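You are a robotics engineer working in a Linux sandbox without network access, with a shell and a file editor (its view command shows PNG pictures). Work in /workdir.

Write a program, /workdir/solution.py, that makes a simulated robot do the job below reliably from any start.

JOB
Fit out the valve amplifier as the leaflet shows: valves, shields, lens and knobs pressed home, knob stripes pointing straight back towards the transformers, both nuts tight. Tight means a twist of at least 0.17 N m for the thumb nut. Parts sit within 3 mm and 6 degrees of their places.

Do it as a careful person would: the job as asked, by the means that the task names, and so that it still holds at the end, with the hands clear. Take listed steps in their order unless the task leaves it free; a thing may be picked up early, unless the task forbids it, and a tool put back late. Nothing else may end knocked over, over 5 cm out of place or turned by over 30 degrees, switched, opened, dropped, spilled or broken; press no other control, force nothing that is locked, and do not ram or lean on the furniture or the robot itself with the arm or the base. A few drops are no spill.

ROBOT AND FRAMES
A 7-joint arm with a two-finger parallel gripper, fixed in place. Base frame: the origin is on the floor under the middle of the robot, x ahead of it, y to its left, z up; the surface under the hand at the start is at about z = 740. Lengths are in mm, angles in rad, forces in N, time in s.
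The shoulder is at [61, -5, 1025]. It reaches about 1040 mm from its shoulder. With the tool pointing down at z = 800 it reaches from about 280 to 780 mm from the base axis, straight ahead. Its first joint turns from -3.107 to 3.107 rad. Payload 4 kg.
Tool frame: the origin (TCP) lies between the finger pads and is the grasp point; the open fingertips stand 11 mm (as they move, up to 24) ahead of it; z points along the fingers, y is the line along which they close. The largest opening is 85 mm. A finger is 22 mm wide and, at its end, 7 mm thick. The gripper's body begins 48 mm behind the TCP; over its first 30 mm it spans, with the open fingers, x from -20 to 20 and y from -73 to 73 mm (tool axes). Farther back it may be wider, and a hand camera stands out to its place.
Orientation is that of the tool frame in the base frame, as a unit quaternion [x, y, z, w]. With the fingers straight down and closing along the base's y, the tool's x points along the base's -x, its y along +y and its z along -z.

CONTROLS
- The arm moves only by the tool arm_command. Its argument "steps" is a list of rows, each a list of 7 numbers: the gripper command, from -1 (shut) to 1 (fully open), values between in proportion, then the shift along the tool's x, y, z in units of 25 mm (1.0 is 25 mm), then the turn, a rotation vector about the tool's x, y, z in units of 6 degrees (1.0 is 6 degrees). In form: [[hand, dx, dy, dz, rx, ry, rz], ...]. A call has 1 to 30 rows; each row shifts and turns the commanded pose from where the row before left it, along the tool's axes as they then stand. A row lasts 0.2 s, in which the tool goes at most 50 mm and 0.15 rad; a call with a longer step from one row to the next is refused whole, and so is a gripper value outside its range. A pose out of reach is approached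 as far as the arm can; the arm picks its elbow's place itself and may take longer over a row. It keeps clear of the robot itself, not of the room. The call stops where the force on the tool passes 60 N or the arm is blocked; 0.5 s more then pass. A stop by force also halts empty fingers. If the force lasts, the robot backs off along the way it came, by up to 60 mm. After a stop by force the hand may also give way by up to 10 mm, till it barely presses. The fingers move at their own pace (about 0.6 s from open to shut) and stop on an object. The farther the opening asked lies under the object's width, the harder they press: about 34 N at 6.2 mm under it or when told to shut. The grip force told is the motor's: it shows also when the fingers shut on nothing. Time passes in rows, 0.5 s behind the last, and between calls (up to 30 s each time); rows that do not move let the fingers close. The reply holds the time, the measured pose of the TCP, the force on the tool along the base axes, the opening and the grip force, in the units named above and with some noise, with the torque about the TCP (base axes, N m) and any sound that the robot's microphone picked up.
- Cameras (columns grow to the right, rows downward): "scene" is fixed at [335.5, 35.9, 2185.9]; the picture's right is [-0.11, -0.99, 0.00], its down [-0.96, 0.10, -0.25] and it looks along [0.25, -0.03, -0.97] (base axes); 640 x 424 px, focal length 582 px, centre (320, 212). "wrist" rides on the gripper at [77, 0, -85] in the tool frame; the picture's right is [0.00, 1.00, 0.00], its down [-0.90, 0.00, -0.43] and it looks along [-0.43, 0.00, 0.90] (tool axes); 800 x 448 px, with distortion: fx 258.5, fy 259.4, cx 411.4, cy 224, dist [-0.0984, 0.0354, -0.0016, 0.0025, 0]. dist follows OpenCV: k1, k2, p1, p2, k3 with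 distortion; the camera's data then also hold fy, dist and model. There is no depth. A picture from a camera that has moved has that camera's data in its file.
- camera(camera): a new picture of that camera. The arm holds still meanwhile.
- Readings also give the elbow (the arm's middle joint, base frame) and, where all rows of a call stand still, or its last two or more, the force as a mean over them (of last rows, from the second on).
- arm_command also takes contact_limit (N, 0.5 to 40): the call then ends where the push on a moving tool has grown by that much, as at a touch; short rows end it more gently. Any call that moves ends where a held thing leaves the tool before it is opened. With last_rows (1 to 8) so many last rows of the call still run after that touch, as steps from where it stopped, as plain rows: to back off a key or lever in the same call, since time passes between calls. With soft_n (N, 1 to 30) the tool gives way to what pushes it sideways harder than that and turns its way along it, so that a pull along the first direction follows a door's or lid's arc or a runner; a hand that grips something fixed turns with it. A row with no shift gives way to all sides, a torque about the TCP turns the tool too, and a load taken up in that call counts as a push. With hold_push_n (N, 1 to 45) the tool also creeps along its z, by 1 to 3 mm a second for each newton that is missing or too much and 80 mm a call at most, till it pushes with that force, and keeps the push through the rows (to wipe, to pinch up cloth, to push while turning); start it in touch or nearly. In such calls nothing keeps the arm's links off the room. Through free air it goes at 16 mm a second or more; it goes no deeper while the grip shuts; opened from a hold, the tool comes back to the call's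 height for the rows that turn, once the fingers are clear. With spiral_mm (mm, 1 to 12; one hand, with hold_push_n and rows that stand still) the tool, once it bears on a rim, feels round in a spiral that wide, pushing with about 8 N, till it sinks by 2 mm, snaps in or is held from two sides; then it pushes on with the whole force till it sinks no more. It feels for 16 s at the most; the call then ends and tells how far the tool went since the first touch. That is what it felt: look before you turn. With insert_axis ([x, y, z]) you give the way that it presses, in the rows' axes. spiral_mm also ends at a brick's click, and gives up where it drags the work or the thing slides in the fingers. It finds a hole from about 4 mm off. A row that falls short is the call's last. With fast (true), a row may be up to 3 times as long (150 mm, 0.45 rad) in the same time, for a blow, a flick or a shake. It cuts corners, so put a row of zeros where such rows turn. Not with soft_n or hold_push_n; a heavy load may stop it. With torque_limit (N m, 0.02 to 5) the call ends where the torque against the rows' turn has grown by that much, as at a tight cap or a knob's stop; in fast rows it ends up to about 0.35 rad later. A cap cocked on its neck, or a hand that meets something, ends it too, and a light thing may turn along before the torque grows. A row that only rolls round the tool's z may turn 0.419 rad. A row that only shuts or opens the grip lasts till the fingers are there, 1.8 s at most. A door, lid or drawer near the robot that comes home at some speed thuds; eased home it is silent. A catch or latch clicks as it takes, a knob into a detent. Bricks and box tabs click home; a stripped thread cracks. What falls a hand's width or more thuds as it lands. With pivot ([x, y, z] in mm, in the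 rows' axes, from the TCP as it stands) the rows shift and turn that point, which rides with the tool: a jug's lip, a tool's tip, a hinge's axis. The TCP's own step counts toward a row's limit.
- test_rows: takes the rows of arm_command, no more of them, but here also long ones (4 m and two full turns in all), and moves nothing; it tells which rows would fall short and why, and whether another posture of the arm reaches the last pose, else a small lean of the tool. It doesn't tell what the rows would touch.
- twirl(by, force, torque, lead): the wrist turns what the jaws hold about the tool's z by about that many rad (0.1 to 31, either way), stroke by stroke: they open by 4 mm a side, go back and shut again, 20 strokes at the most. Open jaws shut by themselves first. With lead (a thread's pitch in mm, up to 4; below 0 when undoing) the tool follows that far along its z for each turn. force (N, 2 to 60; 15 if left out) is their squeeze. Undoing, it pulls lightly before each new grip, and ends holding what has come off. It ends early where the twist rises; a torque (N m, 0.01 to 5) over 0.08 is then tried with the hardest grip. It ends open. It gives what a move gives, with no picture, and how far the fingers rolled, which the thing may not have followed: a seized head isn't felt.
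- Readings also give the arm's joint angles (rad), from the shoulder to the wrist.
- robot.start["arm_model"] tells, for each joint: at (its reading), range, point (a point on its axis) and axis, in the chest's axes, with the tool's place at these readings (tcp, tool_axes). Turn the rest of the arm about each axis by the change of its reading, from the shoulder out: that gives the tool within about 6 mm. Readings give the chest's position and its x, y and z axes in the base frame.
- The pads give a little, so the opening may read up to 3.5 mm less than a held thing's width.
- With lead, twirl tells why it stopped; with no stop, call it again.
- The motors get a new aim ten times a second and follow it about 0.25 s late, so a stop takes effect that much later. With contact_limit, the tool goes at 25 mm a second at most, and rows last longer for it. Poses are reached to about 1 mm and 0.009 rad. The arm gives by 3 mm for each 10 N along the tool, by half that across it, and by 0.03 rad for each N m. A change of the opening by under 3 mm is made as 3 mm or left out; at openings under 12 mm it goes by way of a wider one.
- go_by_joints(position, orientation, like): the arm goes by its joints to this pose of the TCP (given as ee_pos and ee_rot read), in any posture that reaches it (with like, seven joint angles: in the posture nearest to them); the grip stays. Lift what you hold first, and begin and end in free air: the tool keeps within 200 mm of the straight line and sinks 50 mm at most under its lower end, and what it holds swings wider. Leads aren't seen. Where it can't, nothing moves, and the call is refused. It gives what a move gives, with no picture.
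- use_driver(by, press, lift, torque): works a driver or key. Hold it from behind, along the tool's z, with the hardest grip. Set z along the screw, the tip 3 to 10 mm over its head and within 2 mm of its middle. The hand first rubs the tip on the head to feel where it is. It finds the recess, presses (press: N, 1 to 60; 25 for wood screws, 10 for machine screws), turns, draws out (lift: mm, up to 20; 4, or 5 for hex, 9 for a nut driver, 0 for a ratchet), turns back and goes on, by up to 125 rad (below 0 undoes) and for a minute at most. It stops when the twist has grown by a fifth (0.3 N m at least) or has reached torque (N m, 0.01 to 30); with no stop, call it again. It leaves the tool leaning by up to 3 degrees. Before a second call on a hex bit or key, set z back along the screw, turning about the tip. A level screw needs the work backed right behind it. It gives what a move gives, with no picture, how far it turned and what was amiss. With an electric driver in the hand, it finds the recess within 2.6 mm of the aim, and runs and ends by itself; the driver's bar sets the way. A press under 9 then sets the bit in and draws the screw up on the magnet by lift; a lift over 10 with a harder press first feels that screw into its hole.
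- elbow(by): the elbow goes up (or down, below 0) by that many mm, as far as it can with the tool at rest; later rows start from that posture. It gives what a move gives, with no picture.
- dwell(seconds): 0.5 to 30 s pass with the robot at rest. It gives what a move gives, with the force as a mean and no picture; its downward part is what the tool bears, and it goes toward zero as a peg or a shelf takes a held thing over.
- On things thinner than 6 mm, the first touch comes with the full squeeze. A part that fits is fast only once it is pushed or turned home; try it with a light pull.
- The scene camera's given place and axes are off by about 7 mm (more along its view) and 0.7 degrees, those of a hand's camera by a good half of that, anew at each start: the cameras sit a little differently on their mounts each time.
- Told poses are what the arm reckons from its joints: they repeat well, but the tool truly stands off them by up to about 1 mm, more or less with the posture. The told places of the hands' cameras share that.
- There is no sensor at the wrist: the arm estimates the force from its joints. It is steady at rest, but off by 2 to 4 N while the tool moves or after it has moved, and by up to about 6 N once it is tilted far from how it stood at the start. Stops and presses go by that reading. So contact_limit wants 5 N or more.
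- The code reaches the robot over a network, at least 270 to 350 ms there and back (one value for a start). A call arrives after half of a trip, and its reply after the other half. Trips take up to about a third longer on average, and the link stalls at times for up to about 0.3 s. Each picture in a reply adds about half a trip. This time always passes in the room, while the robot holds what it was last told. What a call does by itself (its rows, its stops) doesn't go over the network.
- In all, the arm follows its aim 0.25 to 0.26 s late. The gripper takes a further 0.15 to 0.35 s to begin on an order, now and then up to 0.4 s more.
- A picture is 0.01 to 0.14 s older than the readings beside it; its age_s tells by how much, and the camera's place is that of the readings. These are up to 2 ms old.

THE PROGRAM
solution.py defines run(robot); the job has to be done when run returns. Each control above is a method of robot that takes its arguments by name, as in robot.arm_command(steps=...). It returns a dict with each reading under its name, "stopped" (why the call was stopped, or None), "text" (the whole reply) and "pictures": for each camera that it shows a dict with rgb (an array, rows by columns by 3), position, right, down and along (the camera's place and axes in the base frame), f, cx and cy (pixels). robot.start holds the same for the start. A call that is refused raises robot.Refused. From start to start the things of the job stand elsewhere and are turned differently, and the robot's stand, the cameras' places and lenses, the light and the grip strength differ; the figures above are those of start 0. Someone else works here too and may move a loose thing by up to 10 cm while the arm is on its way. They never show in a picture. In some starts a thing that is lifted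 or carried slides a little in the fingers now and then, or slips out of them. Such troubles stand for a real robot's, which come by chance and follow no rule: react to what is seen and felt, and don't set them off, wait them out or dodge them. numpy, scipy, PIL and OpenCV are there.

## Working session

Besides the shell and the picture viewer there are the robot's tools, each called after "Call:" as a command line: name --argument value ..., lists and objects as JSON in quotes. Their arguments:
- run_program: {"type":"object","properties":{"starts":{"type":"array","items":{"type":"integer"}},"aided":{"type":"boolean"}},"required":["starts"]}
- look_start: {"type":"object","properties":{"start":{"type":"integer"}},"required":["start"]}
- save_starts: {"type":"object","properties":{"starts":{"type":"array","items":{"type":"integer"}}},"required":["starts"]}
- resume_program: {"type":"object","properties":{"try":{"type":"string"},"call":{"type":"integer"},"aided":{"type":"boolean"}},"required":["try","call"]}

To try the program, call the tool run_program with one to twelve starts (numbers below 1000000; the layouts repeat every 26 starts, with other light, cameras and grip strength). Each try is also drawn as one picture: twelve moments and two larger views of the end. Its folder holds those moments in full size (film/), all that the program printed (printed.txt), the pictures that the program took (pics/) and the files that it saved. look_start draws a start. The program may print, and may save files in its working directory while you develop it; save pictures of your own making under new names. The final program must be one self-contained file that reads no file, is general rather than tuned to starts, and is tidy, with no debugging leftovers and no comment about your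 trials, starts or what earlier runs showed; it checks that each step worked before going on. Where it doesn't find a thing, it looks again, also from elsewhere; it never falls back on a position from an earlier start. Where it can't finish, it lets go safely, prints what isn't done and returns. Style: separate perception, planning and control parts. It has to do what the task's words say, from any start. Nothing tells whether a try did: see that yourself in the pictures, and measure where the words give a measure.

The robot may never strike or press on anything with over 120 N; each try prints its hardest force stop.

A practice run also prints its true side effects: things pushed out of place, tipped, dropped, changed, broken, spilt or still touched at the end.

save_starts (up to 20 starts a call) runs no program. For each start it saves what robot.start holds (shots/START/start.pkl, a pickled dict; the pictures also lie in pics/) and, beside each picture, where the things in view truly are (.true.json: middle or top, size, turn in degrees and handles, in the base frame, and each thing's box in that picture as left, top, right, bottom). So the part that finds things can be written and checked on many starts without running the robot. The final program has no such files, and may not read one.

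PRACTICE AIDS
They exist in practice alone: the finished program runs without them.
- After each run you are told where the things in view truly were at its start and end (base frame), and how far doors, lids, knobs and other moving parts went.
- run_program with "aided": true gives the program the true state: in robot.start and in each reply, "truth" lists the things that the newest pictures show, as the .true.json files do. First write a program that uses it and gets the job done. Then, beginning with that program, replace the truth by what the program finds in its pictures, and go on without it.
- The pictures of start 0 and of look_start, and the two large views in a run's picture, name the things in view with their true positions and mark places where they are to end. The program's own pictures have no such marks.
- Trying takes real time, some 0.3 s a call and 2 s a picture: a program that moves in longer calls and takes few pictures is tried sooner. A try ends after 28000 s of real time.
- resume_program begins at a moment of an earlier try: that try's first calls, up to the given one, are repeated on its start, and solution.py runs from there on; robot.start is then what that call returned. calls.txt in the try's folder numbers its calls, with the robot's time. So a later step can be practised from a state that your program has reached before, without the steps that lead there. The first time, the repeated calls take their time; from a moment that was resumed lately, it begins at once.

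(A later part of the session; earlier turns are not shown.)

View /workdir/tmp/a.png

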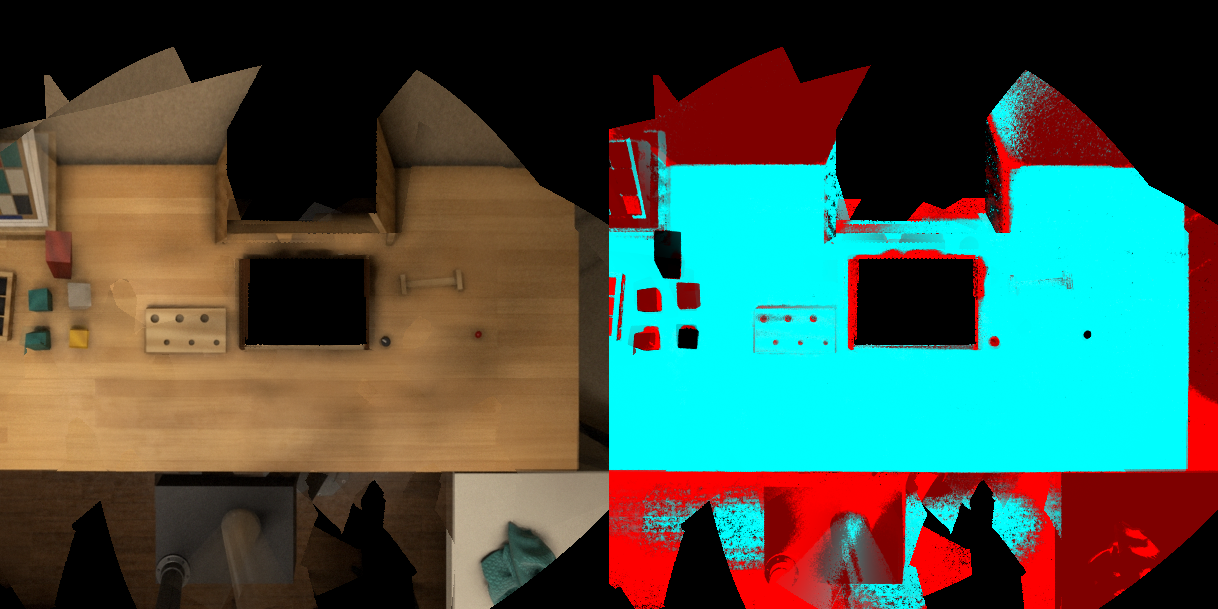

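```bash
cd /workdir && ls src && wc -l src/* && cat src/a1_base.py src/a2_things.py src/a3_parts.py
```

```text
a1_base.py
a2_things.py
a3_parts.py
b1_view.py
b2_parts.py
b3_room.py
c1_kin.py
c2_plan.py
c3_planner.py
c4_looks.py
d_control.py
e_job.py
    87 src/a1_base.py
    76 src/a2_things.py
   117 src/a3_parts.py
   261 src/b1_view.py
   228 src/b2_parts.py
   251 src/b3_room.py
    88 src/c1_kin.py
   152 src/c2_plan.py
   288 src/c3_planner.py
    71 src/c4_looks.py
   113 src/d_control.py
   440 src/e_job.py
  2172 total
"""Fits out the valve amplifier: valves, shields, guard, nuts, knobs and lens.

The file has five parts: descriptions of the things, perception, planning, control and the job.
Lengths are in mm and forces in N; angles are in rad unless a name or a comment says degrees.
"""
import functools
import itertools
import math
from dataclasses import dataclass, field, replace

import cv2
import numpy as np
from scipy.optimize import least_squares
from scipy.spatial.transform import Rotation

# ======================================================================================
# Geometry and descriptions of the things
# ======================================================================================

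X, Y, Z = np.eye(3)


def unit(v):
    v = np.asarray(v, float)
    return v / np.maximum(np.linalg.norm(v, axis=-1, keepdims=True), 1e-12)


def heading(angle):
    return np.array([math.cos(angle), math.sin(angle), 0.0])


def bearing(v):
    return math.atan2(v[1], v[0])


def wrap(angle):
    return (angle + math.pi) % math.tau - math.pi


def turn(axis, angle):
    """Rotation matrices about one axis; the angle may be an array."""
    x, y, z = axis
    cross = np.array([[0, -z, y], [z, 0, -x], [-y, x, 0]])
    angle = np.asarray(angle, float)[..., None, None]
    return np.eye(3) + np.sin(angle) * cross + (1 - np.cos(angle)) * (cross @ cross)


def axes_from(z, x):
    """The frame with this z axis whose x axis is nearest to the given one."""
    z = unit(z)
    x = unit(x - np.dot(x, z) * z)
    return np.column_stack([x, np.cross(z, x), z])


def angle_between(a, b):
    return math.acos(np.clip(np.dot(unit(a), unit(b)), -1, 1))


class Pose:
    """A rigid placement: rotation matrix R and position p."""

    def __init__(self, R, p):
        self.R, self.p = np.asarray(R, float), np.asarray(p, float)

    def __matmul__(self, other):
        return Pose(self.R @ other.R, self.R @ other.p + self.p)

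    def __call__(self, points):
        return np.asarray(points, float) @ self.R.T + self.p

    def inverse(self):
        return Pose(self.R.T, -self.R.T @ self.p)

    def shifted(self, by):
        return Pose(self.R, self.p + by)

    def at_height(self, z):
        return Pose(self.R, [*self.p[:2], z])

    def turned(self, rotation_vector, about):
        R = Rotation.from_rotvec(rotation_vector).as_matrix()
        return Pose(R @ self.R, about + R @ (self.p - about))

    @property
    def axis(self):
        return self.R[:, 2]


# ---- The hand, in the tool frame ----

FULL_OPENING = 85.0
PAD_WIDTH, PAD_LENGTH = 22.0, 37.5
CAMERA_ON_HAND = Pose(axes_from([-0.43, 0, 0.9027], Y), [77, 0, -85])


def fingertip(opening):
    """How far the fingertips stand ahead of the TCP; they swing forward as they shut."""
    return 24 - 57.15 * (0.995 - math.sqrt(1 - ((opening / 2 - 5.6) / 57.15) ** 2))


def finger_pieces(opening):
    """One finger as lofts between rectangles (z, x from, x to, y from, y to); the pad comes first."""
    y, z = opening / 2, fingertip(opening)
    crank = -62 - 0.27 * opening
    return [((z, -11, 11, y, y + 7), (z - PAD_LENGTH, -11, 11, y, y + 7)),
            ((z - 6, -7.5, 7.5, y + 7, y + 13), (z - 38, -7.5, 7.5, y + 7, y + 13)),
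            ((z - 36, -14, 14, y, y + 14), (z - 46, -19, 19, y, y + 30)),
            ((z - 46, -14, 14, y + 17, y + 31), (crank + 3, -14, 14, 52, 68)),
            ((z - 46, -19, 19, y, y + 14), (-77, -19, 19, 6, 20))]


HAND_PIECES = [((-48, -20, 20, -22, 22), (-75, -30, 30, -42, 42)),
               ((-66, -14, 14, -68, 68), (-93, -14, 14, -68, 68)),
               ((-75, -30, 30, -42, 42), (-100, -38, 38, -42, 42))]
WRIST_PIECES = [((-100, -38, 38, -36, 36), (-310, -45, 45, -43, 43)),
                ((-83, -55, -35, -17, 17), (-118, -55, -35, -17, 17)),
                ((-82, 66, 90, -14, 14), (-110, 66, 99, -14, 14)),
                ((-105, 45, 85, -14, 14), (-128, 37, 70, -14, 14)),
                ((-143, 37, 78, -46, 46), (-167, 37, 78, -46, 46))]


def loft_points(piece, spacing=1000.0):
    """Points on the surface of a loft; with a wide spacing, just its corners."""
    front, back = np.array(piece, float)
    sizes = abs(front[0] - back[0]), max(front[2] - front[1], back[2] - back[1]), front[4] - front[3]
    grid = np.array(list(itertools.product(*(np.linspace(0, 1, math.ceil(s / spacing) + 1) for s in sizes))))
    t, u, v = grid[np.any((grid == 0) | (grid == 1), axis=1)].T
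    z, x0, x1, y0, y1 = (front + np.outer(t, back - front)).T
    return np.column_stack([x0 + u * (x1 - x0), y0 + v * (y1 - y0), z])


def both_sides(points):
    return np.vstack([points, points * [1, -1, 1]])


# ---- The amplifier: origin in the middle of its deck, x to the right, y to the back ----

TABLE_Z = 740.0
DECK_HEIGHT = 52.0
RINGS = [(-62, 12), (0, 12), (62, 12)]
COLLARS = [(-75, -42), (-15, -42), (45, -42)]
DIALS = [(-108, -85), (-46, -85), (16, -85), (78, -85)]
POSTS = [(-112, 12), (112, 12)]
LAMP = (124, -85)
TRANSFORMERS = [(-70, 77), (30, 77)]
DECK_BLOCKS = [(TRANSFORMERS, 41, 26, 67), ([(113, 76)], 16, 16, 61), (POSTS, 6, 6, 94), (POSTS, 3, 3, 110),
               (COLLARS, 12, 12, 12), (DIALS + [LAMP], 4, 4, 13)]      # places, half sizes and height


# ---- The valve rack: origin in the middle of its top ----

RACK_SIZE = (200.0, 110.0, 18.0)
RACK_HOLES = [(x, 30, 10.5) for x in (-77.5, -15.5, 46.5)] + [(x, -30, 7) for x in (-46.5, 15.5, 77.5)]


# ---- The riser: origin over the front of its legs, in the middle of its top, y to the back ----

RISER_Z = 850.0
RISER_HALF_WIDTH, RISER_OVERHANG = 226.0, 6.0
RISER_OPENING = (204.0, 17.0)       # the half width between its legs, and how far under its top that begins
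LEAFLET_SIZE = (420.0, 148.0, 262.0)        # it leans back on the riser
BENCH_DEPTH, WALL_DEPTH = 545.0, 200.0      # the table before the riser, and the wall behind its front


# ---- The parts: each has its origin in its middle and its z axis towards its top ----


@dataclass(frozen=True, eq=False)
class Kind:
    name: str
    places: list            # where on the deck the parts of this kind belong
    seat: float             # height of a fitted part's middle over the deck
    profile: list           # (height, radius, colour up to the next entry), from the bottom up
    width: float            # between the pads
    hold: tuple             # the stretch of the body that the pads may touch
    anchors: tuple          # points of that stretch to aim the fingers at
    sunk: float             # when it is fitted, there is no room for fingers below this height
    lying: tuple = None     # if it rests on its side: height of its middle and rise of its axis
    rise: float = 22.0      # how far over its seat it is well clear of all that stands there
    rim: float = 12.0       # how far over its seat it stands if it just misses
    play: float = 1.8       # the spacing of tries that are sure to hit its hole or stud
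    tries: int = 12
    rubs: bool = False      # whether it may be rubbed round on a rim without harm
    yaws: tuple = tuple(np.radians(np.arange(0, 360, 15)))      # how it may be turned when fitted

    @property
    def foot(self):
        return self.profile[0][0]

    @property
    def top(self):
        return self.profile[-1][0]

    @property
    def radius(self):
        return max(r for _, r, _ in self.profile)

    @property
    def core(self):
        """Half the length of the line that the part surrounds by about its radius."""
        return max((GUARD_HALF_LENGTH if self is GUARD else self.top) - self.radius, 0)

    @property
    def long(self):
        return self.hold[1] - self.hold[0] > 20 or bool(self.lying)


OUTPUT = Kind("output valve", RINGS[:2], 37,
              [(-47.5, 0, "pins"), (-47.5, 9, "pins"), (-37, 9, "black"), (-37, 16, "black"), (-15.5, 16, "black"),
               (-15.5, 15, "glass"), (36, 15, "dome"), (42, 12, "dome"), (46, 7, "dome"), (47.5, 0, None)],
              31.0, hold=(-14, 36), anchors=(-4, 4, 12, 20, 28), sunk=-30, lying=(15.4, -0.02))
RECTIFIER = Kind("rectifier valve", RINGS[2:], 39,
                 [(-49.5, 0, "pins"), (-49.5, 9, "pins"), (-38.5, 9, "orange"), (-38.5, 15, "orange"),
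                  (-15, 15, "glass"), (-6, 15.5, "glass"), (12, 19, "glass"), (33, 14, "glass"), (39, 14, "dome"),
                  (46, 9.5, "dome"), (49.5, 0, None)],
                 38.5, hold=(5, 19), anchors=(8, 12, 16), sunk=-30, lying=(18.0, 0.087))
SMALL = Kind("small valve", COLLARS, 21,
             [(-27.5, 0, "pins"), (-27.5, 6.5, "pins"), (-20.5, 6.5, "pins"), (-20.5, 10, "glass"), (20, 10, "dome"),
              (24, 7.5, "dome"), (26.5, 4, "dome"), (27.5, 0, None)],
             20.5, hold=(-20, 20), anchors=(-8, 0, 4, 8, 12), sunk=-7, lying=(10.0, 0.0), rubs=True)
SHIELD = Kind("valve shield", COLLARS, 27, [(-27, 0, "hollow"), (-27, 14, "steel"), (27, 14, "steel"), (27, 0, None)],
              28.5, hold=(-27, 27), anchors=(-12, -4, 4, 10, 16), sunk=-13, lying=(14.0, 0.0), rise=59,
              play=1.2, tries=25)
GUARD = Kind("valve guard", [(0, 12)], 97, [(-3, 15, "black"), (3, 15, None)],
             30.0, hold=(-100, 100), anchors=(-88, -45, -31, -14, 0, 14, 31, 45, 88), sunk=-20, rise=26, rim=16,
             tries=25, yaws=(0, math.pi))
NUT = Kind("thumb nut", POSTS, 107, [(-7, 0, "brass"), (-7, 12.5, "brass"), (7, 12.5, "brass"), (7, 0, None)],
           24.7, hold=(-7, 7), anchors=(-4, 0, 4), sunk=-7, tries=25)
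KNOB = Kind("knob", DIALS, 11, [(-8.5, 0, "black"), (-8.5, 11.3, "black"), (8.5, 11.3, "black"), (8.5, 0, None)],
            22.4, hold=(-8.5, 8.5), anchors=(-4, 0, 4), sunk=-9, rubs=True, yaws=(math.pi / 2,))
LENS = Kind("lamp lens", [LAMP], 10, [(-8, 0, "red"), (-8, 8.5, "red"), (2, 8.5, "red"), (6, 6, "red"), (8, 0, None)],
            16.5, hold=(-8, 3), anchors=(-5, -2, 1), sunk=-8, rubs=True)
LEAFLET_ORDER = [OUTPUT, RECTIFIER, SMALL, SHIELD, GUARD, NUT, KNOB, LENS]
GUARD_HALF_LENGTH, GUARD_REST_HEIGHT = 127.0, 14.0
GUARD_REST_BLOCKS = [(-70, 0, 8, 26, 14), (70, 0, 8, 26, 14), (0, 0, 70, 8, 5)]     # place, half sizes and height


def resting_pose(kind, x, y, yaw):
    """A part's pose at rest on the table. The yaw is that of its top if it lies, else that of its x axis."""
    if kind.lying:
        height, rise = kind.lying
        return Pose(turn(Z, yaw) @ turn(Y, math.pi / 2 - rise), [x, y, TABLE_Z + height])
    return Pose(turn(Z, yaw), [x, y, TABLE_Z - kind.foot])


@dataclass(eq=False)
class Part:
    kind: Kind
    pose: Pose
    score: float = 0.0

    @property
    def spine(self):
        return self.pose.R[:, 0] if self.kind is GUARD else self.pose.axis

    def points(self, spacing):
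        return self.pose(surface(self.kind, spacing)[0])


@functools.cache
def surface(kind, spacing=1.5):
    """Points all over a part, with their outward normals, the areas they stand for and their colours."""
    if kind is GUARD:
        points = loft_points([(z, -GUARD_HALF_LENGTH, GUARD_HALF_LENGTH, -15, 15) for z in (-3, 3)], spacing)
        normals = unit(np.trunc(points / [GUARD_HALF_LENGTH, 15, 3]))
        return points, normals, np.full(len(points), spacing ** 2), np.full(len(points), "black")
    rows, colours = [], []
    for (s0, r0, colour), (s1, r1, _) in itertools.pairwise(kind.profile):
        length = math.hypot(s1 - s0, r1 - r0)
        rings = math.ceil(length / spacing)
        for t in (np.arange(rings) + 0.5) / rings:
            s, r = s0 + t * (s1 - s0), r0 + t * (r1 - r0)
            count = math.ceil(math.tau * r / spacing)
            for a in (np.arange(count) + len(rows) * 0.38) * math.tau / count:
                rows.append([*(r * heading(a) + s * Z), *((s1 - s0) * heading(a) + (r0 - r1) * Z) / length,
                             math.tau * r / count * length / rings])
            colours += [colour] * count
    rows = np.array(rows)
    return rows[:, :3], rows[:, 3:6], rows[:, 6], np.array(colours)
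```

```bash
cd /workdir && cat src/b1_view.py src/b2_parts.py
```

```text
# ======================================================================================
# Perception
# ======================================================================================


class Lens:
    """A camera's place and optics. The correction of its mounting is a shift and a turn in its own axes."""

    def __init__(self, picture, correction):
        told = Pose(axes_from(picture["along"], np.array(picture["right"])), picture["position"])
        self.error = Pose(Rotation.from_rotvec(correction[3:]).as_matrix(), correction[:3])
        self.pose = told @ self.error
        self.focal = np.array([picture["f"], picture.get("fy", picture["f"])])
        self.centre = np.array([picture["cx"], picture["cy"]]) - 0.5
        self.distortion = np.array(picture.get("dist", np.zeros(5)), float)

    def project(self, points):
        """Pixels of points in the base frame; those behind the camera land far outside the picture."""
        return self.project_local((np.asarray(points, float) - self.pose.p) @ self.pose.R)

    def project_local(self, local):
        depth = np.maximum(local[..., 2], 1e-3)
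        x, y = np.clip(local[..., 0] / depth, -4, 4), np.clip(local[..., 1] / depth, -4, 4)
        k1, k2, p1, p2 = self.distortion[:4]
        r2 = x * x + y * y
        radial = 1 + r2 * (k1 + k2 * r2)
        bent = np.stack([x * radial + 2 * p1 * x * y + p2 * (r2 + 2 * x * x),
                         y * radial + 2 * p2 * x * y + p1 * (r2 + 2 * y * y)], -1)
        return bent * self.focal + self.centre


def sample(image, pixels, outside=0.0):
    """Image values at an array of (column, row) positions with two leading dimensions."""
    pixels = np.asarray(pixels, np.float32)
    return cv2.remap(image, pixels[..., 0], pixels[..., 1], cv2.INTER_LINEAR, borderValue=(outside,) * 3)


def plane_grid(frame, half_x, half_y, step):
    """Points on a frame's xy plane: rows run along its y, columns along its x."""
    x, y = (np.arange(-round(half / step), round(half / step) + 1) * step for half in (half_x, half_y))
    return frame.p + x[None, :, None] * frame.R[:, 0] + y[:, None, None] * frame.R[:, 1]


def fill_hull(mask, pixels, value):
    cv2.fillConvexPoly(mask, cv2.convexHull(np.clip(pixels, -3000, 3000).round().astype(np.int32)), value)


COLOURS = ["wood", "black", "glass", "dome", "pins", "steel", "hollow", "orange", "red", "brass"]


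def ramp(value, zero, one):
    return np.clip((value - zero) / (one - zero), 0, 1)


def colour_fits(light, redness, yellowness):
    """How well tones fit each of COLOURS, from 0 to 1. Wood is at zero in all three."""
    grey = ramp(yellowness, -0.05, -0.17) * ramp(redness, 0.15, 0.05)
    dull = ramp(yellowness, 0.45, 0.3) * ramp(redness, 0.3, 0.2)
    dark = ramp(light, -0.4, -0.8) * dull
    dim = ramp(light, -0.15, -0.4) * dull
    glare = ramp(light, 0.15, 0.35) * ramp(redness, -0.05, -0.13) * ramp(yellowness, -0.22, -0.08)
    wood = ramp(np.abs(yellowness), 0.18, 0.1) * ramp(np.abs(redness), 0.13, 0.07) * ramp(light, -0.75, -0.4)
    return [wood,
            np.maximum(dark, 0.5 * grey),
            np.maximum(grey * ramp(light, 0.3, -0.3).clip(0.5), 0.6 * dim) * ramp(light, -1.2, -0.85),
            ramp(light, -0.3, -0.65) * dull,
            np.maximum(grey, 0.5 * dim),
            np.maximum(grey, 0.4 * dim) * ramp(light, -0.7, -0.45),
            np.maximum(dark, 0.5 * np.maximum(grey, dim)),
            ramp(redness, 0.12, 0.3) * ramp(redness, 0.85, 0.65) * ramp(yellowness, -0.2, 0),
            ramp(redness, 0.3, 0.7),
            np.maximum(ramp(yellowness, 0.15, 0.45) * ramp(redness, 0.38, 0.24), glare)]


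class View:
    """A picture of the hand camera, with the parts of it that the hand does not hide."""

    def __init__(self, picture, opening, correction):
        self.picture, self.opening = picture, opening
        self.rgb = picture["rgb"]
        self.correct(correction)

    def correct(self, correction):
        self.lens = Lens(self.picture, correction)
        to_camera = (CAMERA_ON_HAND @ self.lens.error).inverse()
        fingers = [loft_points(piece, 20) * side for piece in finger_pieces(self.opening)
                   for side in ([1, 1, 1], [1, -1, 1])]
        hidden = np.zeros(self.rgb.shape[:2], np.uint8)
        for points in fingers + [loft_points(piece, 20) for piece in HAND_PIECES]:
            fill_hull(hidden, self.lens.project_local(to_camera(points)), 1)
        margin = 9 if np.any(correction) else 35
        self.clear = 1 - cv2.dilate(hidden, np.ones((margin, margin), np.uint8)).astype(np.float32)

    def tones(self):
        """Per pixel: brightness, red over green and green over blue, as logarithms, each against the wood nearby."""
        red, green, blue = cv2.split(np.log(cv2.GaussianBlur(self.rgb.astype(np.float32), (0, 0), 0.5) + 8))
        tones = cv2.merge([(red + 2 * green + blue) / 4, red - green, green - blue])
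        coarse = tones[2::4, 2::4]
        wood = (self.clear[2::4, 2::4] > 0) & np.all((coarse > [3.8, 0.13, 0.28]) & (coarse < [6, 0.45, 0.7]), axis=2)
        typical = np.array([4.7, 0.26, 0.46])
        if wood.sum() > 200:
            wood &= coarse[..., 2] > np.percentile(coarse[wood, 2], 92) - 0.17      # the wall is greyer
            typical = np.median(coarse[wood], axis=0)
        weight = (wood & np.all(np.abs(coarse - typical) < [1, 0.07, 0.14], axis=2)).astype(np.float32)
        nearby = ((cv2.GaussianBlur(coarse * weight[..., None], (0, 0), 10) + 0.01 * typical)
                  / (cv2.GaussianBlur(weight, (0, 0), 10) + 0.01)[..., None])
        return tones - cv2.resize(nearby.astype(np.float32), tones.shape[1::-1])

    def colours(self):
        """One layer for each of COLOURS, stacked row-wise: how well each pixel fits it, from 0 to 255."""
        return (np.vstack(colour_fits(*cv2.split(self.tones()))) * 255).astype(np.uint8)

    def colour_at(self, points, layers):
        """How well the points fit the given layers of COLOURS, from 0 to 1."""
        pixels = self.lens.project(points)
        rows = len(self.rgb)
        pixels[..., 1] = np.clip(pixels[..., 1], 0, rows - 1) + rows * layers
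        return sample(self.colours, pixels) / np.float32(255)

    def cover(self, mask, points, value):
        """Paints the outline of a convex thing, given by points on it, into a mask of the picture."""
        ahead = unit(points - self.lens.pose.p) @ self.lens.pose.axis > 0.35
        if np.count_nonzero(ahead) > 2:
            fill_hull(mask, self.lens.project(points[ahead]), value)

    def flatten(self, image, points):
        """An image's values at a grid of points, and where these are in clear view."""
        pixels = self.lens.project(points)
        return sample(image.astype(np.float32), pixels), sample(self.clear, pixels) > 0.99


# ---- The amplifier and the camera's mounting ----


def deck_print(x, y):
    """The brightness of the amplifier's deck at these points, seen from above, and where it counts."""
    def within(places, radius):
        return np.min([np.hypot(x - a, y - b) for a, b in places], axis=0) < radius

    shade = np.where(np.abs(y) < 111, np.where(np.abs(x) < 148, 1.0, np.where(np.abs(x) < 162, 0.15, 0.5)), 0.5)
    shade[within(RINGS, 21) & ~within(RINGS, 16.8)] = 0.1
    shade[within(COLLARS, 12) | within(DIALS + [LAMP], 4)] = 0.5
    for a, b in TRANSFORMERS:
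        shade[(np.abs(x - a) < 39) & (np.abs(y - b) < 25)] = 0.1
    return shade, (np.abs(x) < 170) & (np.abs(y + 10) < 115)


def best_match(image, template, mask=None):
    """The best correlation, and its (x, y) offset from the image's middle in pixels."""
    scores = np.nan_to_num(cv2.matchTemplate(image, template, cv2.TM_CCOEFF_NORMED, mask=mask), posinf=0, neginf=0)
    _, score, _, (u, v) = cv2.minMaxLoc(scores)
    if not (0 < u < scores.shape[1] - 1 and 0 < v < scores.shape[0] - 1):
        return 0.0, np.zeros(2)
    peak = [at + 0.5 * (before - after) / min(before + after - 2 * score, -1e-9)
            for at, (before, _, after) in ((u, scores[v, u - 1:u + 2]), (v, scores[v - 1:v + 2, u]))]
    return score, np.array(peak) - (np.array(scores.shape[::-1]) - 1) / 2


def slide_and_turn(image, frame, step, drawing, half, yaws):
    """Matches a drawing, which gives a shade and a mask for points, to an image taken over a frame's plane.

    Gives the best correlation and the drawing's pose there.
    """
    best = 0.0, frame
    for yaw in yaws:
        x, y, _ = plane_grid(Pose(turn(Z, -yaw), np.zeros(3)), half, half, step).transpose(2, 0, 1)
        shade, mask = (layer.astype(np.float32) for layer in drawing(x, y))
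        score, offset = best_match(image.astype(np.float32), cv2.GaussianBlur(shade, (0, 0), 0.8), mask)
        if score > best[0]:
            best = score, frame @ Pose(turn(Z, yaw), np.append(offset * step, 0))
    return best


def degrees_range(half, step):
    return np.radians(np.arange(-half, half + step / 2, step))


def match_deck(view, guess, span, step, yaws):
    """Looks for the deck's print round a guess; gives the best score and pose."""
    grid = plane_grid(guess, span + 200, span + 200, step)
    blue, clear = view.flatten(np.sqrt(view.rgb[..., 2], dtype=np.float32), grid)
    if clear.sum() * step ** 2 < 4e4:
        return 0.0, guess
    return slide_and_turn(np.where(clear, blue, np.median(blue[clear])), guess, step, deck_print, 200, yaws)


def find_amplifier(view):
    """How well the amplifier's deck shows in a picture, up to 1, and its rough pose."""
    ahead = Pose(np.eye(3), np.append(view.lens.pose.p[:2] * 1.3, TABLE_Z + DECK_HEIGHT))
    _, rough = match_deck(view, ahead, 600, 5.0, degrees_range(177, 6))
    return match_deck(view, rough, 20, 2.0, degrees_range(6, 1))


def mark_template(dial, step):
    """A printed dial or socket ring as a template and its mask."""
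    x, y, _ = plane_grid(Pose(np.eye(3), np.zeros(3)), 24, 24, step).transpose(2, 0, 1)
    r = np.hypot(x, y)
    ink, mask = (r > 16.8) & (r < 21), (r > 12.5) & (r < 24)
    if dial:
        ink = np.any([np.hypot(x - 14.5 * math.sin(a), y - 14.5 * math.cos(a)) < (0.8 if a else 1.5)
                      for a in degrees_range(120, 30)], axis=0)
        mask = (r > 11.8) & (r < 18) & (y > -13)
    return cv2.GaussianBlur(1 - ink.astype(np.float32), (0, 0), 0.5 / step), mask.astype(np.float32)


def find_marks(view, amp, span):
    """The dials and rings seen near their expected places, as (point on the deck, pixel) pairs.

    A wide search allows for a wrong scale, and takes only the rings.
    """
    step, found = 0.4, []
    searches = [(RINGS, False, 2, 0.4)] if span > 8 else [(DIALS, True, 1, 0.5), (RINGS, False, 2, 0.75)]
    for places, dial, channel, least in searches:
        template, mask = mark_template(dial, step)
        for x, y in places:
            frame = amp @ Pose(np.eye(3), [x, y, 0])
            patch, clear = view.flatten(view.rgb[..., channel], plane_grid(frame, 24 + span, 24 + span, step))
            if clear.mean() > 0.9:
                score, offset = best_match(patch, template, mask)
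                if score > least:
                    found.append((np.array([x, y, 0.0]), view.lens.project(frame(np.append(offset * step, 0)))))
    return found


def adjust(views, sightings, amp, correction):
    """Fits the amplifier's pose and the camera's correction to the marks seen in each view.

    The arm's told poses are slightly off in each posture, so each view may also shift a little.
    """
    seen = [(view, *map(np.array, zip(*marks))) for view, marks in zip(views, sightings) if marks]
    spread = np.array([6, 6, 12, 0.015, 0.015, 0.015])

    def unpack(v):
        return amp.turned(Z * v[3], amp.p).shifted(v[:3]), v[4:10] * spread

    def residuals(v):
        pose, mounting = unpack(v)
        errors = [(Lens(view.picture, mounting).project(pose(points) + shift) - pixels).ravel() / 0.3
                  for (view, points, pixels), shift in zip(seen, v[10:].reshape(-1, 3))]
        return np.concatenate(errors + [v[4:10], v[10:] / 0.4, [(pose.p[2] - TABLE_Z - DECK_HEIGHT) / 0.7]])

    start = np.concatenate([np.zeros(4), correction / spread, np.zeros(3 * len(seen))])
    return unpack(least_squares(residuals, start, loss="soft_l1", f_scale=2, x_scale="jac").x)


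def calibrate(views, amp):
    """The amplifier's exact pose and the camera's correction, or None if too few marks are seen."""
    correction = np.zeros(6)
    guesses = [match_deck(view, amp, 20, 2.0, degrees_range(3, 1))[1] for view in views]
    for span in (16.0, 5.0, 2.5, 2.0):
        sightings = [find_marks(view, guess, span) for view, guess in zip(views, guesses)]
        if sum(len(marks) >= 2 for marks in sightings) < 4:
            return None
        amp, correction = adjust(views, sightings, amp, correction)
        guesses = [amp] * len(views)
        for view in views:
            view.correct(correction)
    return amp, correction


# ---- The loose parts ----

LIKELY, SURE = 0.45, 0.7        # the least scores at which a part counts as seen: on bare table, and among strangers


def appearance(kind, pose, eye, spacing=1.5):
    """What a part shows to a camera at eye: points in its own frame, their layers of COLOURS and their shares.

    The points are those of its near side, and a band of bare wood round its outline.
    """
    points, normals, areas, colours = surface(kind, spacing)
    eye = pose.inverse()(eye)
    weights = areas * np.sum(normals * unit(eye - points), axis=1) * np.where(colours == "pins", 0.5, 1)
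    front = weights > 0
    screen = axes_from(eye, unit([0.3, 0.9, 0.1]))
    depth = np.linalg.norm(eye)
    flat = points @ screen
    corners = cv2.convexHull((flat[:, :2] * depth / (depth - flat[:, 2:])).astype(np.float32))[:, 0]
    corners = np.vstack([corners, corners[:1]])
    along = np.append(0, np.cumsum(np.linalg.norm(np.diff(corners, axis=0), axis=1)))
    stops = np.arange(0, along[-1], spacing)
    outline = np.column_stack([np.interp(stops, along, corners[:, i]) for i in range(2)])
    outward = unit(np.roll(outline, -1, 0) - np.roll(outline, 1, 0))[:, ::-1] * [1, -1]
    band = np.vstack([outline + outward * gap for gap in (1.2, 2.7, 4.2)]) @ screen[:, :2].T
    layers = [COLOURS.index(colour) for colour in colours[front]] + [0] * len(band)
    shares = np.zeros((len(layers), 2))
    shares[:-len(band), 0], shares[-len(band):, 1] = weights[front] / weights[front].sum(), 1 / len(band)
    return np.vstack([points[front], band]), np.array(layers), shares


def agreement(fits, shares):
    """One score from 0 to 1 out of the colour fits of a part's body and of the band round it."""
    body, band = (fits @ shares).T
    return body * (0.2 + 0.8 * band)


class Likeness:
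    """Scores poses of a part near a given one, from 0 to 1, by how well they explain some views."""

    def __init__(self, kind, pose, views):
        self.looks = []
        for view in views:
            points, layers, shares = appearance(kind, pose, view.lens.pose.p, 2.0 if kind.radius > 14 else 1.3)
            seen = sample(view.clear, view.lens.project(pose(points))[None])[0] > 0.99
            if shares[seen].sum(axis=0).min() > 0.4:
                self.looks.append((view, points[seen], layers[seen], shares[seen] / shares[seen].sum(axis=0)))

    def __call__(self, poses):
        scores = [agreement(view.colour_at(np.stack([pose(points) for pose in poses]), layers), shares)
                  for view, points, layers, shares in self.looks]
        return np.mean(scores, axis=0) if scores else np.zeros(len(poses))


def climb(score, pose, shifts, turns, steps):
    """Improves a pose by shifts along some directions and turns about some axes (given in rad per mm)."""
    moves = [(shift, np.zeros(3)) for shift in shifts] + [(np.zeros(3), axis) for axis in turns]
    moves = np.array(moves).reshape(-1, 6)
    for step in steps:
        trials = [pose.turned(move[3:], pose.p).shifted(move[:3]) for move in np.vstack([moves, -moves]) * step]
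        here, *others = score([pose] + trials)
        ahead, behind = np.reshape(others, (2, -1))
        amounts = np.clip(0.5 * (ahead - behind) / np.maximum(2 * here - ahead - behind, 1e-4), -1, 1)
        move = amounts * step @ moves
        pose = pose.turned(move[3:], pose.p).shifted(move[:3])
    return pose


def fit_part(kind, pose, views, free=False, rough=4.0):
    """The part that fits the views best near a pose: at rest on its support, or else free in space."""
    lever = GUARD_HALF_LENGTH / 2 if kind is GUARD else max(kind.top * 0.7, 15)
    along = unit(pose.axis * [1, 1, 0]) if kind.lying and not free else unit(pose.R[:, 0] * [1, 1, 0])
    shifts, turns = [along, np.cross(Z, along)], [Z / lever] if kind.lying or kind is GUARD else []
    if free:
        shifts, turns = list(pose.R.T), list(pose.R.T[:3 if kind is GUARD else 2] / lever)
    for steps in ((rough, rough, rough * 0.6, 2), (1.5, 1.0, 1.0)):
        likeness = Likeness(kind, pose, views)
        pose = climb(likeness, pose, shifts, turns, steps)
    return Part(kind, pose, likeness([pose])[0])


def best_views(point, views, count, clear_sight):
    """The views that show a point largest and most from above."""
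    def quality(view):
        ray = view.lens.pose.p - point
        return unit(ray)[2] ** 2 / np.linalg.norm(ray)

    rim = point + 25 * np.array([[X, -X, Y, -Y]])
    usable = (view for view in sorted(views, key=quality, reverse=True)
              if sample(view.clear, view.lens.project(rim)).min() > 0.99 and clear_sight(point, view.lens.pose.p))
    return list(itertools.islice(usable, count))


def mosaic(views, points, images, screens=()):
    """The views' images blended over a grid of points, each where it is seen most from above.

    Screens are point sets whose hulls may block the sight.
    """
    total, weights = 0.0, 1e-9
    for view in views:
        pixels, clear = view.lens.project(points), view.clear.copy()
        for screen in screens:
            view.cover(clear, screen, 0)
        ray = view.lens.pose.p - points
        distance = np.linalg.norm(ray, axis=-1)
        weight = (sample(clear, pixels) > 0.99) * (ray[..., 2] / distance) ** 16 * (300 / distance) ** 2
        weight = weight.astype(np.float32)
        total += weight * np.array([sample(image, pixels) for image in images(view)])
        weights = weights + weight
    return total / weights


def propose(views, kinds, centre, half, screens, step=2.5):
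    """Rough resting poses that look like parts of these kinds in a square round a centre."""
    grid = plane_grid(Pose(np.eye(3), [*centre[:2], TABLE_Z + 14]), half, half, step)
    layers = mosaic(views, grid.astype(np.float32), lambda view: np.split(view.colours, len(COLOURS)), screens) / 255
    solid = (cv2.blur(layers[1:].max(axis=0), (3, 3)) > 0.45).astype(np.uint8)
    solid &= 1 - cv2.morphologyEx(solid, cv2.MORPH_OPEN, np.ones((round(90 / step),) * 2, np.uint8))
    seeds = np.flatnonzero(solid)
    places = grid.reshape(-1, 3)[seeds]
    for kind in kinds:
        yaws = degrees_range(172.5, 15) if kind.lying else degrees_range(88.5, 3) if kind is GUARD else [0.0]
        scores = []
        for yaw in yaws:
            pose = resting_pose(kind, 0, 0, yaw)
            points, layer, shares = appearance(kind, pose, pose.p + 1e4 * Z, 7.0 if kind is GUARD else 4.0)
            x, y = np.round(pose(points)[:, :2] / step).astype(int).T
            offsets = (layer * len(grid) + y) * len(grid) + x
            scores.append(np.concatenate([agreement(layers.take(some[:, None] + offsets, mode="clip"), shares)
                                          for some in np.array_split(seeds, 16)]))
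        best, which = np.max(scores, axis=0), np.argmax(scores, axis=0)
        for _ in range(len(kind.places) + 4):
            if not len(best) or best.max() < 0.35:
                break
            i = best.argmax()
            yield kind, resting_pose(kind, *places[i, :2], yaws[which[i]])
            best[np.linalg.norm(places - places[i], axis=1) < (100 if kind is GUARD else 0.4 * kind.top + 10)] = 0


def end_over_end(pose):
    return pose @ Pose(turn(Y, math.pi), np.zeros(3))


def open_end_evidence(shield, views):
    """Above zero if a shield's seam and its dark mouth are at the end taken as the open one."""
    evidence, heights = 0.0, np.arange(-15, 15.1, 0.5)
    for view in views:
        eye, brightness = view.lens.pose.p, view.tones()[..., 0]
        towards = axes_from(shield.axis, eye - shield.p)
        arc = 14 * turn(Z, np.linspace(-0.8, 0.8, 15))[..., 0] @ towards.T
        light, clear = view.flatten(brightness, shield.p + arc[:, None] + np.outer(heights, shield.axis))
        if clear.all():
            line = light.mean(axis=0)
            dip = (line[:-8] + line[8:]) / 2 - line[4:-4]
            evidence += dip[np.abs(heights[4:-4] + 10) < 2].max() - dip[np.abs(heights[4:-4] - 10) < 2].max()
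            end = np.sign((eye - shield.p) @ shield.axis)
            face = shield(Z * end * SHIELD.top + 8 * turn(Z, degrees_range(170, 20))[..., 0])
            facing = unit(eye - face.mean(axis=0)) @ shield.axis * end
            darkness = -0.75 - np.median(view.flatten(brightness, face[None])[0])
            evidence -= 0.15 * end * np.clip(darkness, -0.3 * ramp(facing, 0.35, 0.55), 0.4 * ramp(facing, 0.1, 0.25))
    return evidence


def stripe_pose(knob, view, spread=174):
    """A knob's pose with its x axis along the stripe on its top, which is sought within so many degrees; or None."""
    def stripe(x, y):
        return ramp(np.abs(y), 1.5, 0.9) * ramp(x, -0.3, 0.3), (np.hypot(x, y) < 9.7) & (np.abs(y) < 5.5) & (x > -5)

    top = knob.shifted(knob.axis * KNOB.top)
    for half, yaws in ((15, degrees_range(spread, 6)), (11.5, degrees_range(6, 0.5))):
        blue, _ = view.flatten(view.rgb[..., 2], plane_grid(top, half, half, 0.25))
        score, top = slide_and_turn(blue, top, 0.25, stripe, 10, yaws)
    return Pose(top.R, knob.p) if score > 0.6 else None


def come_to_rest(part, supports):
    """A part's pose once it has sunk down where it is: flat on the table, or borne by what is under it."""
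    kind = part.kind
    pose = resting_pose(kind, *part.pose.p[:2], bearing(part.spine if kind.lying else part.pose.R[:, 0]))

    def depths(pose):
        points = Part(kind, pose).points(2.0)
        return supports.at(points) - points[:, 2]

    if np.count_nonzero(depths(pose) > 3) < 10:
        return pose
    across = unit(np.cross(Z, part.spine if kind.long else part.pose.R[:, 0]))
    tipped = [pose.turned(across * angle, pose.p) for angle in degrees_range(28 * kind.long, 0.5)]
    return min((pose.shifted(depths(pose).max() * Z) for pose in tipped), key=lambda pose: pose.p[2])


def examine_guard(pose, views, first_pose):
    """Fits the guard: on its rest if it is where it first lay, else at the likeliest height and slope."""
    def fit(height, slope):
        flat = resting_pose(GUARD, *pose.p[:2], bearing(pose.R[:, 0]))
        return fit_part(GUARD, flat @ Pose(turn(Y, slope), height * Z), views)

    on_rest = fit(GUARD_REST_HEIGHT, 0)
    if not first_pose or np.linalg.norm(np.abs(first_pose.inverse()(on_rest.pose(100 * X))) - 100 * X) < 10:
        return on_rest
    return max(on_rest, fit(0, 0), fit(5, 0), fit(9, 0.07), fit(9, -0.07), key=lambda part: part.score)


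def examine_resting(kind, pose, views, supports):
    """Fits a resting part, and settles which way round it lies and what bears it."""
    part = fit_part(kind, pose, views)
    for _ in range(2):
        pose = come_to_rest(part, supports)
        if abs(pose.p[2] - part.pose.p[2]) > 1 or angle_between(pose.axis, part.pose.axis) > 0.03:
            part = fit_part(kind, pose, views)
    if kind is SMALL:
        part = max(part, fit_part(kind, end_over_end(part.pose), views), key=lambda part: part.score)
    if kind is SHIELD and open_end_evidence(part.pose, views) < -0.005:
        part = fit_part(kind, end_over_end(part.pose), views, rough=1.5)
    if kind is KNOB and views:
        nearest = min(views, key=lambda view: np.linalg.norm(view.lens.pose.p - pose.p))
        part.pose = stripe_pose(part.pose, nearest) or part.pose
    return part


def overlap(a, b):
    """True if one part's core runs through the other."""
    def core(part):
        return part.pose.p + np.outer(np.linspace(-1, 1, 24) * part.kind.core, part.spine)

    apart = np.linalg.norm(core(a)[:, None] - core(b), axis=2).min()
    return apart < 0.7 * (a.kind.radius + b.kind.radius)
```

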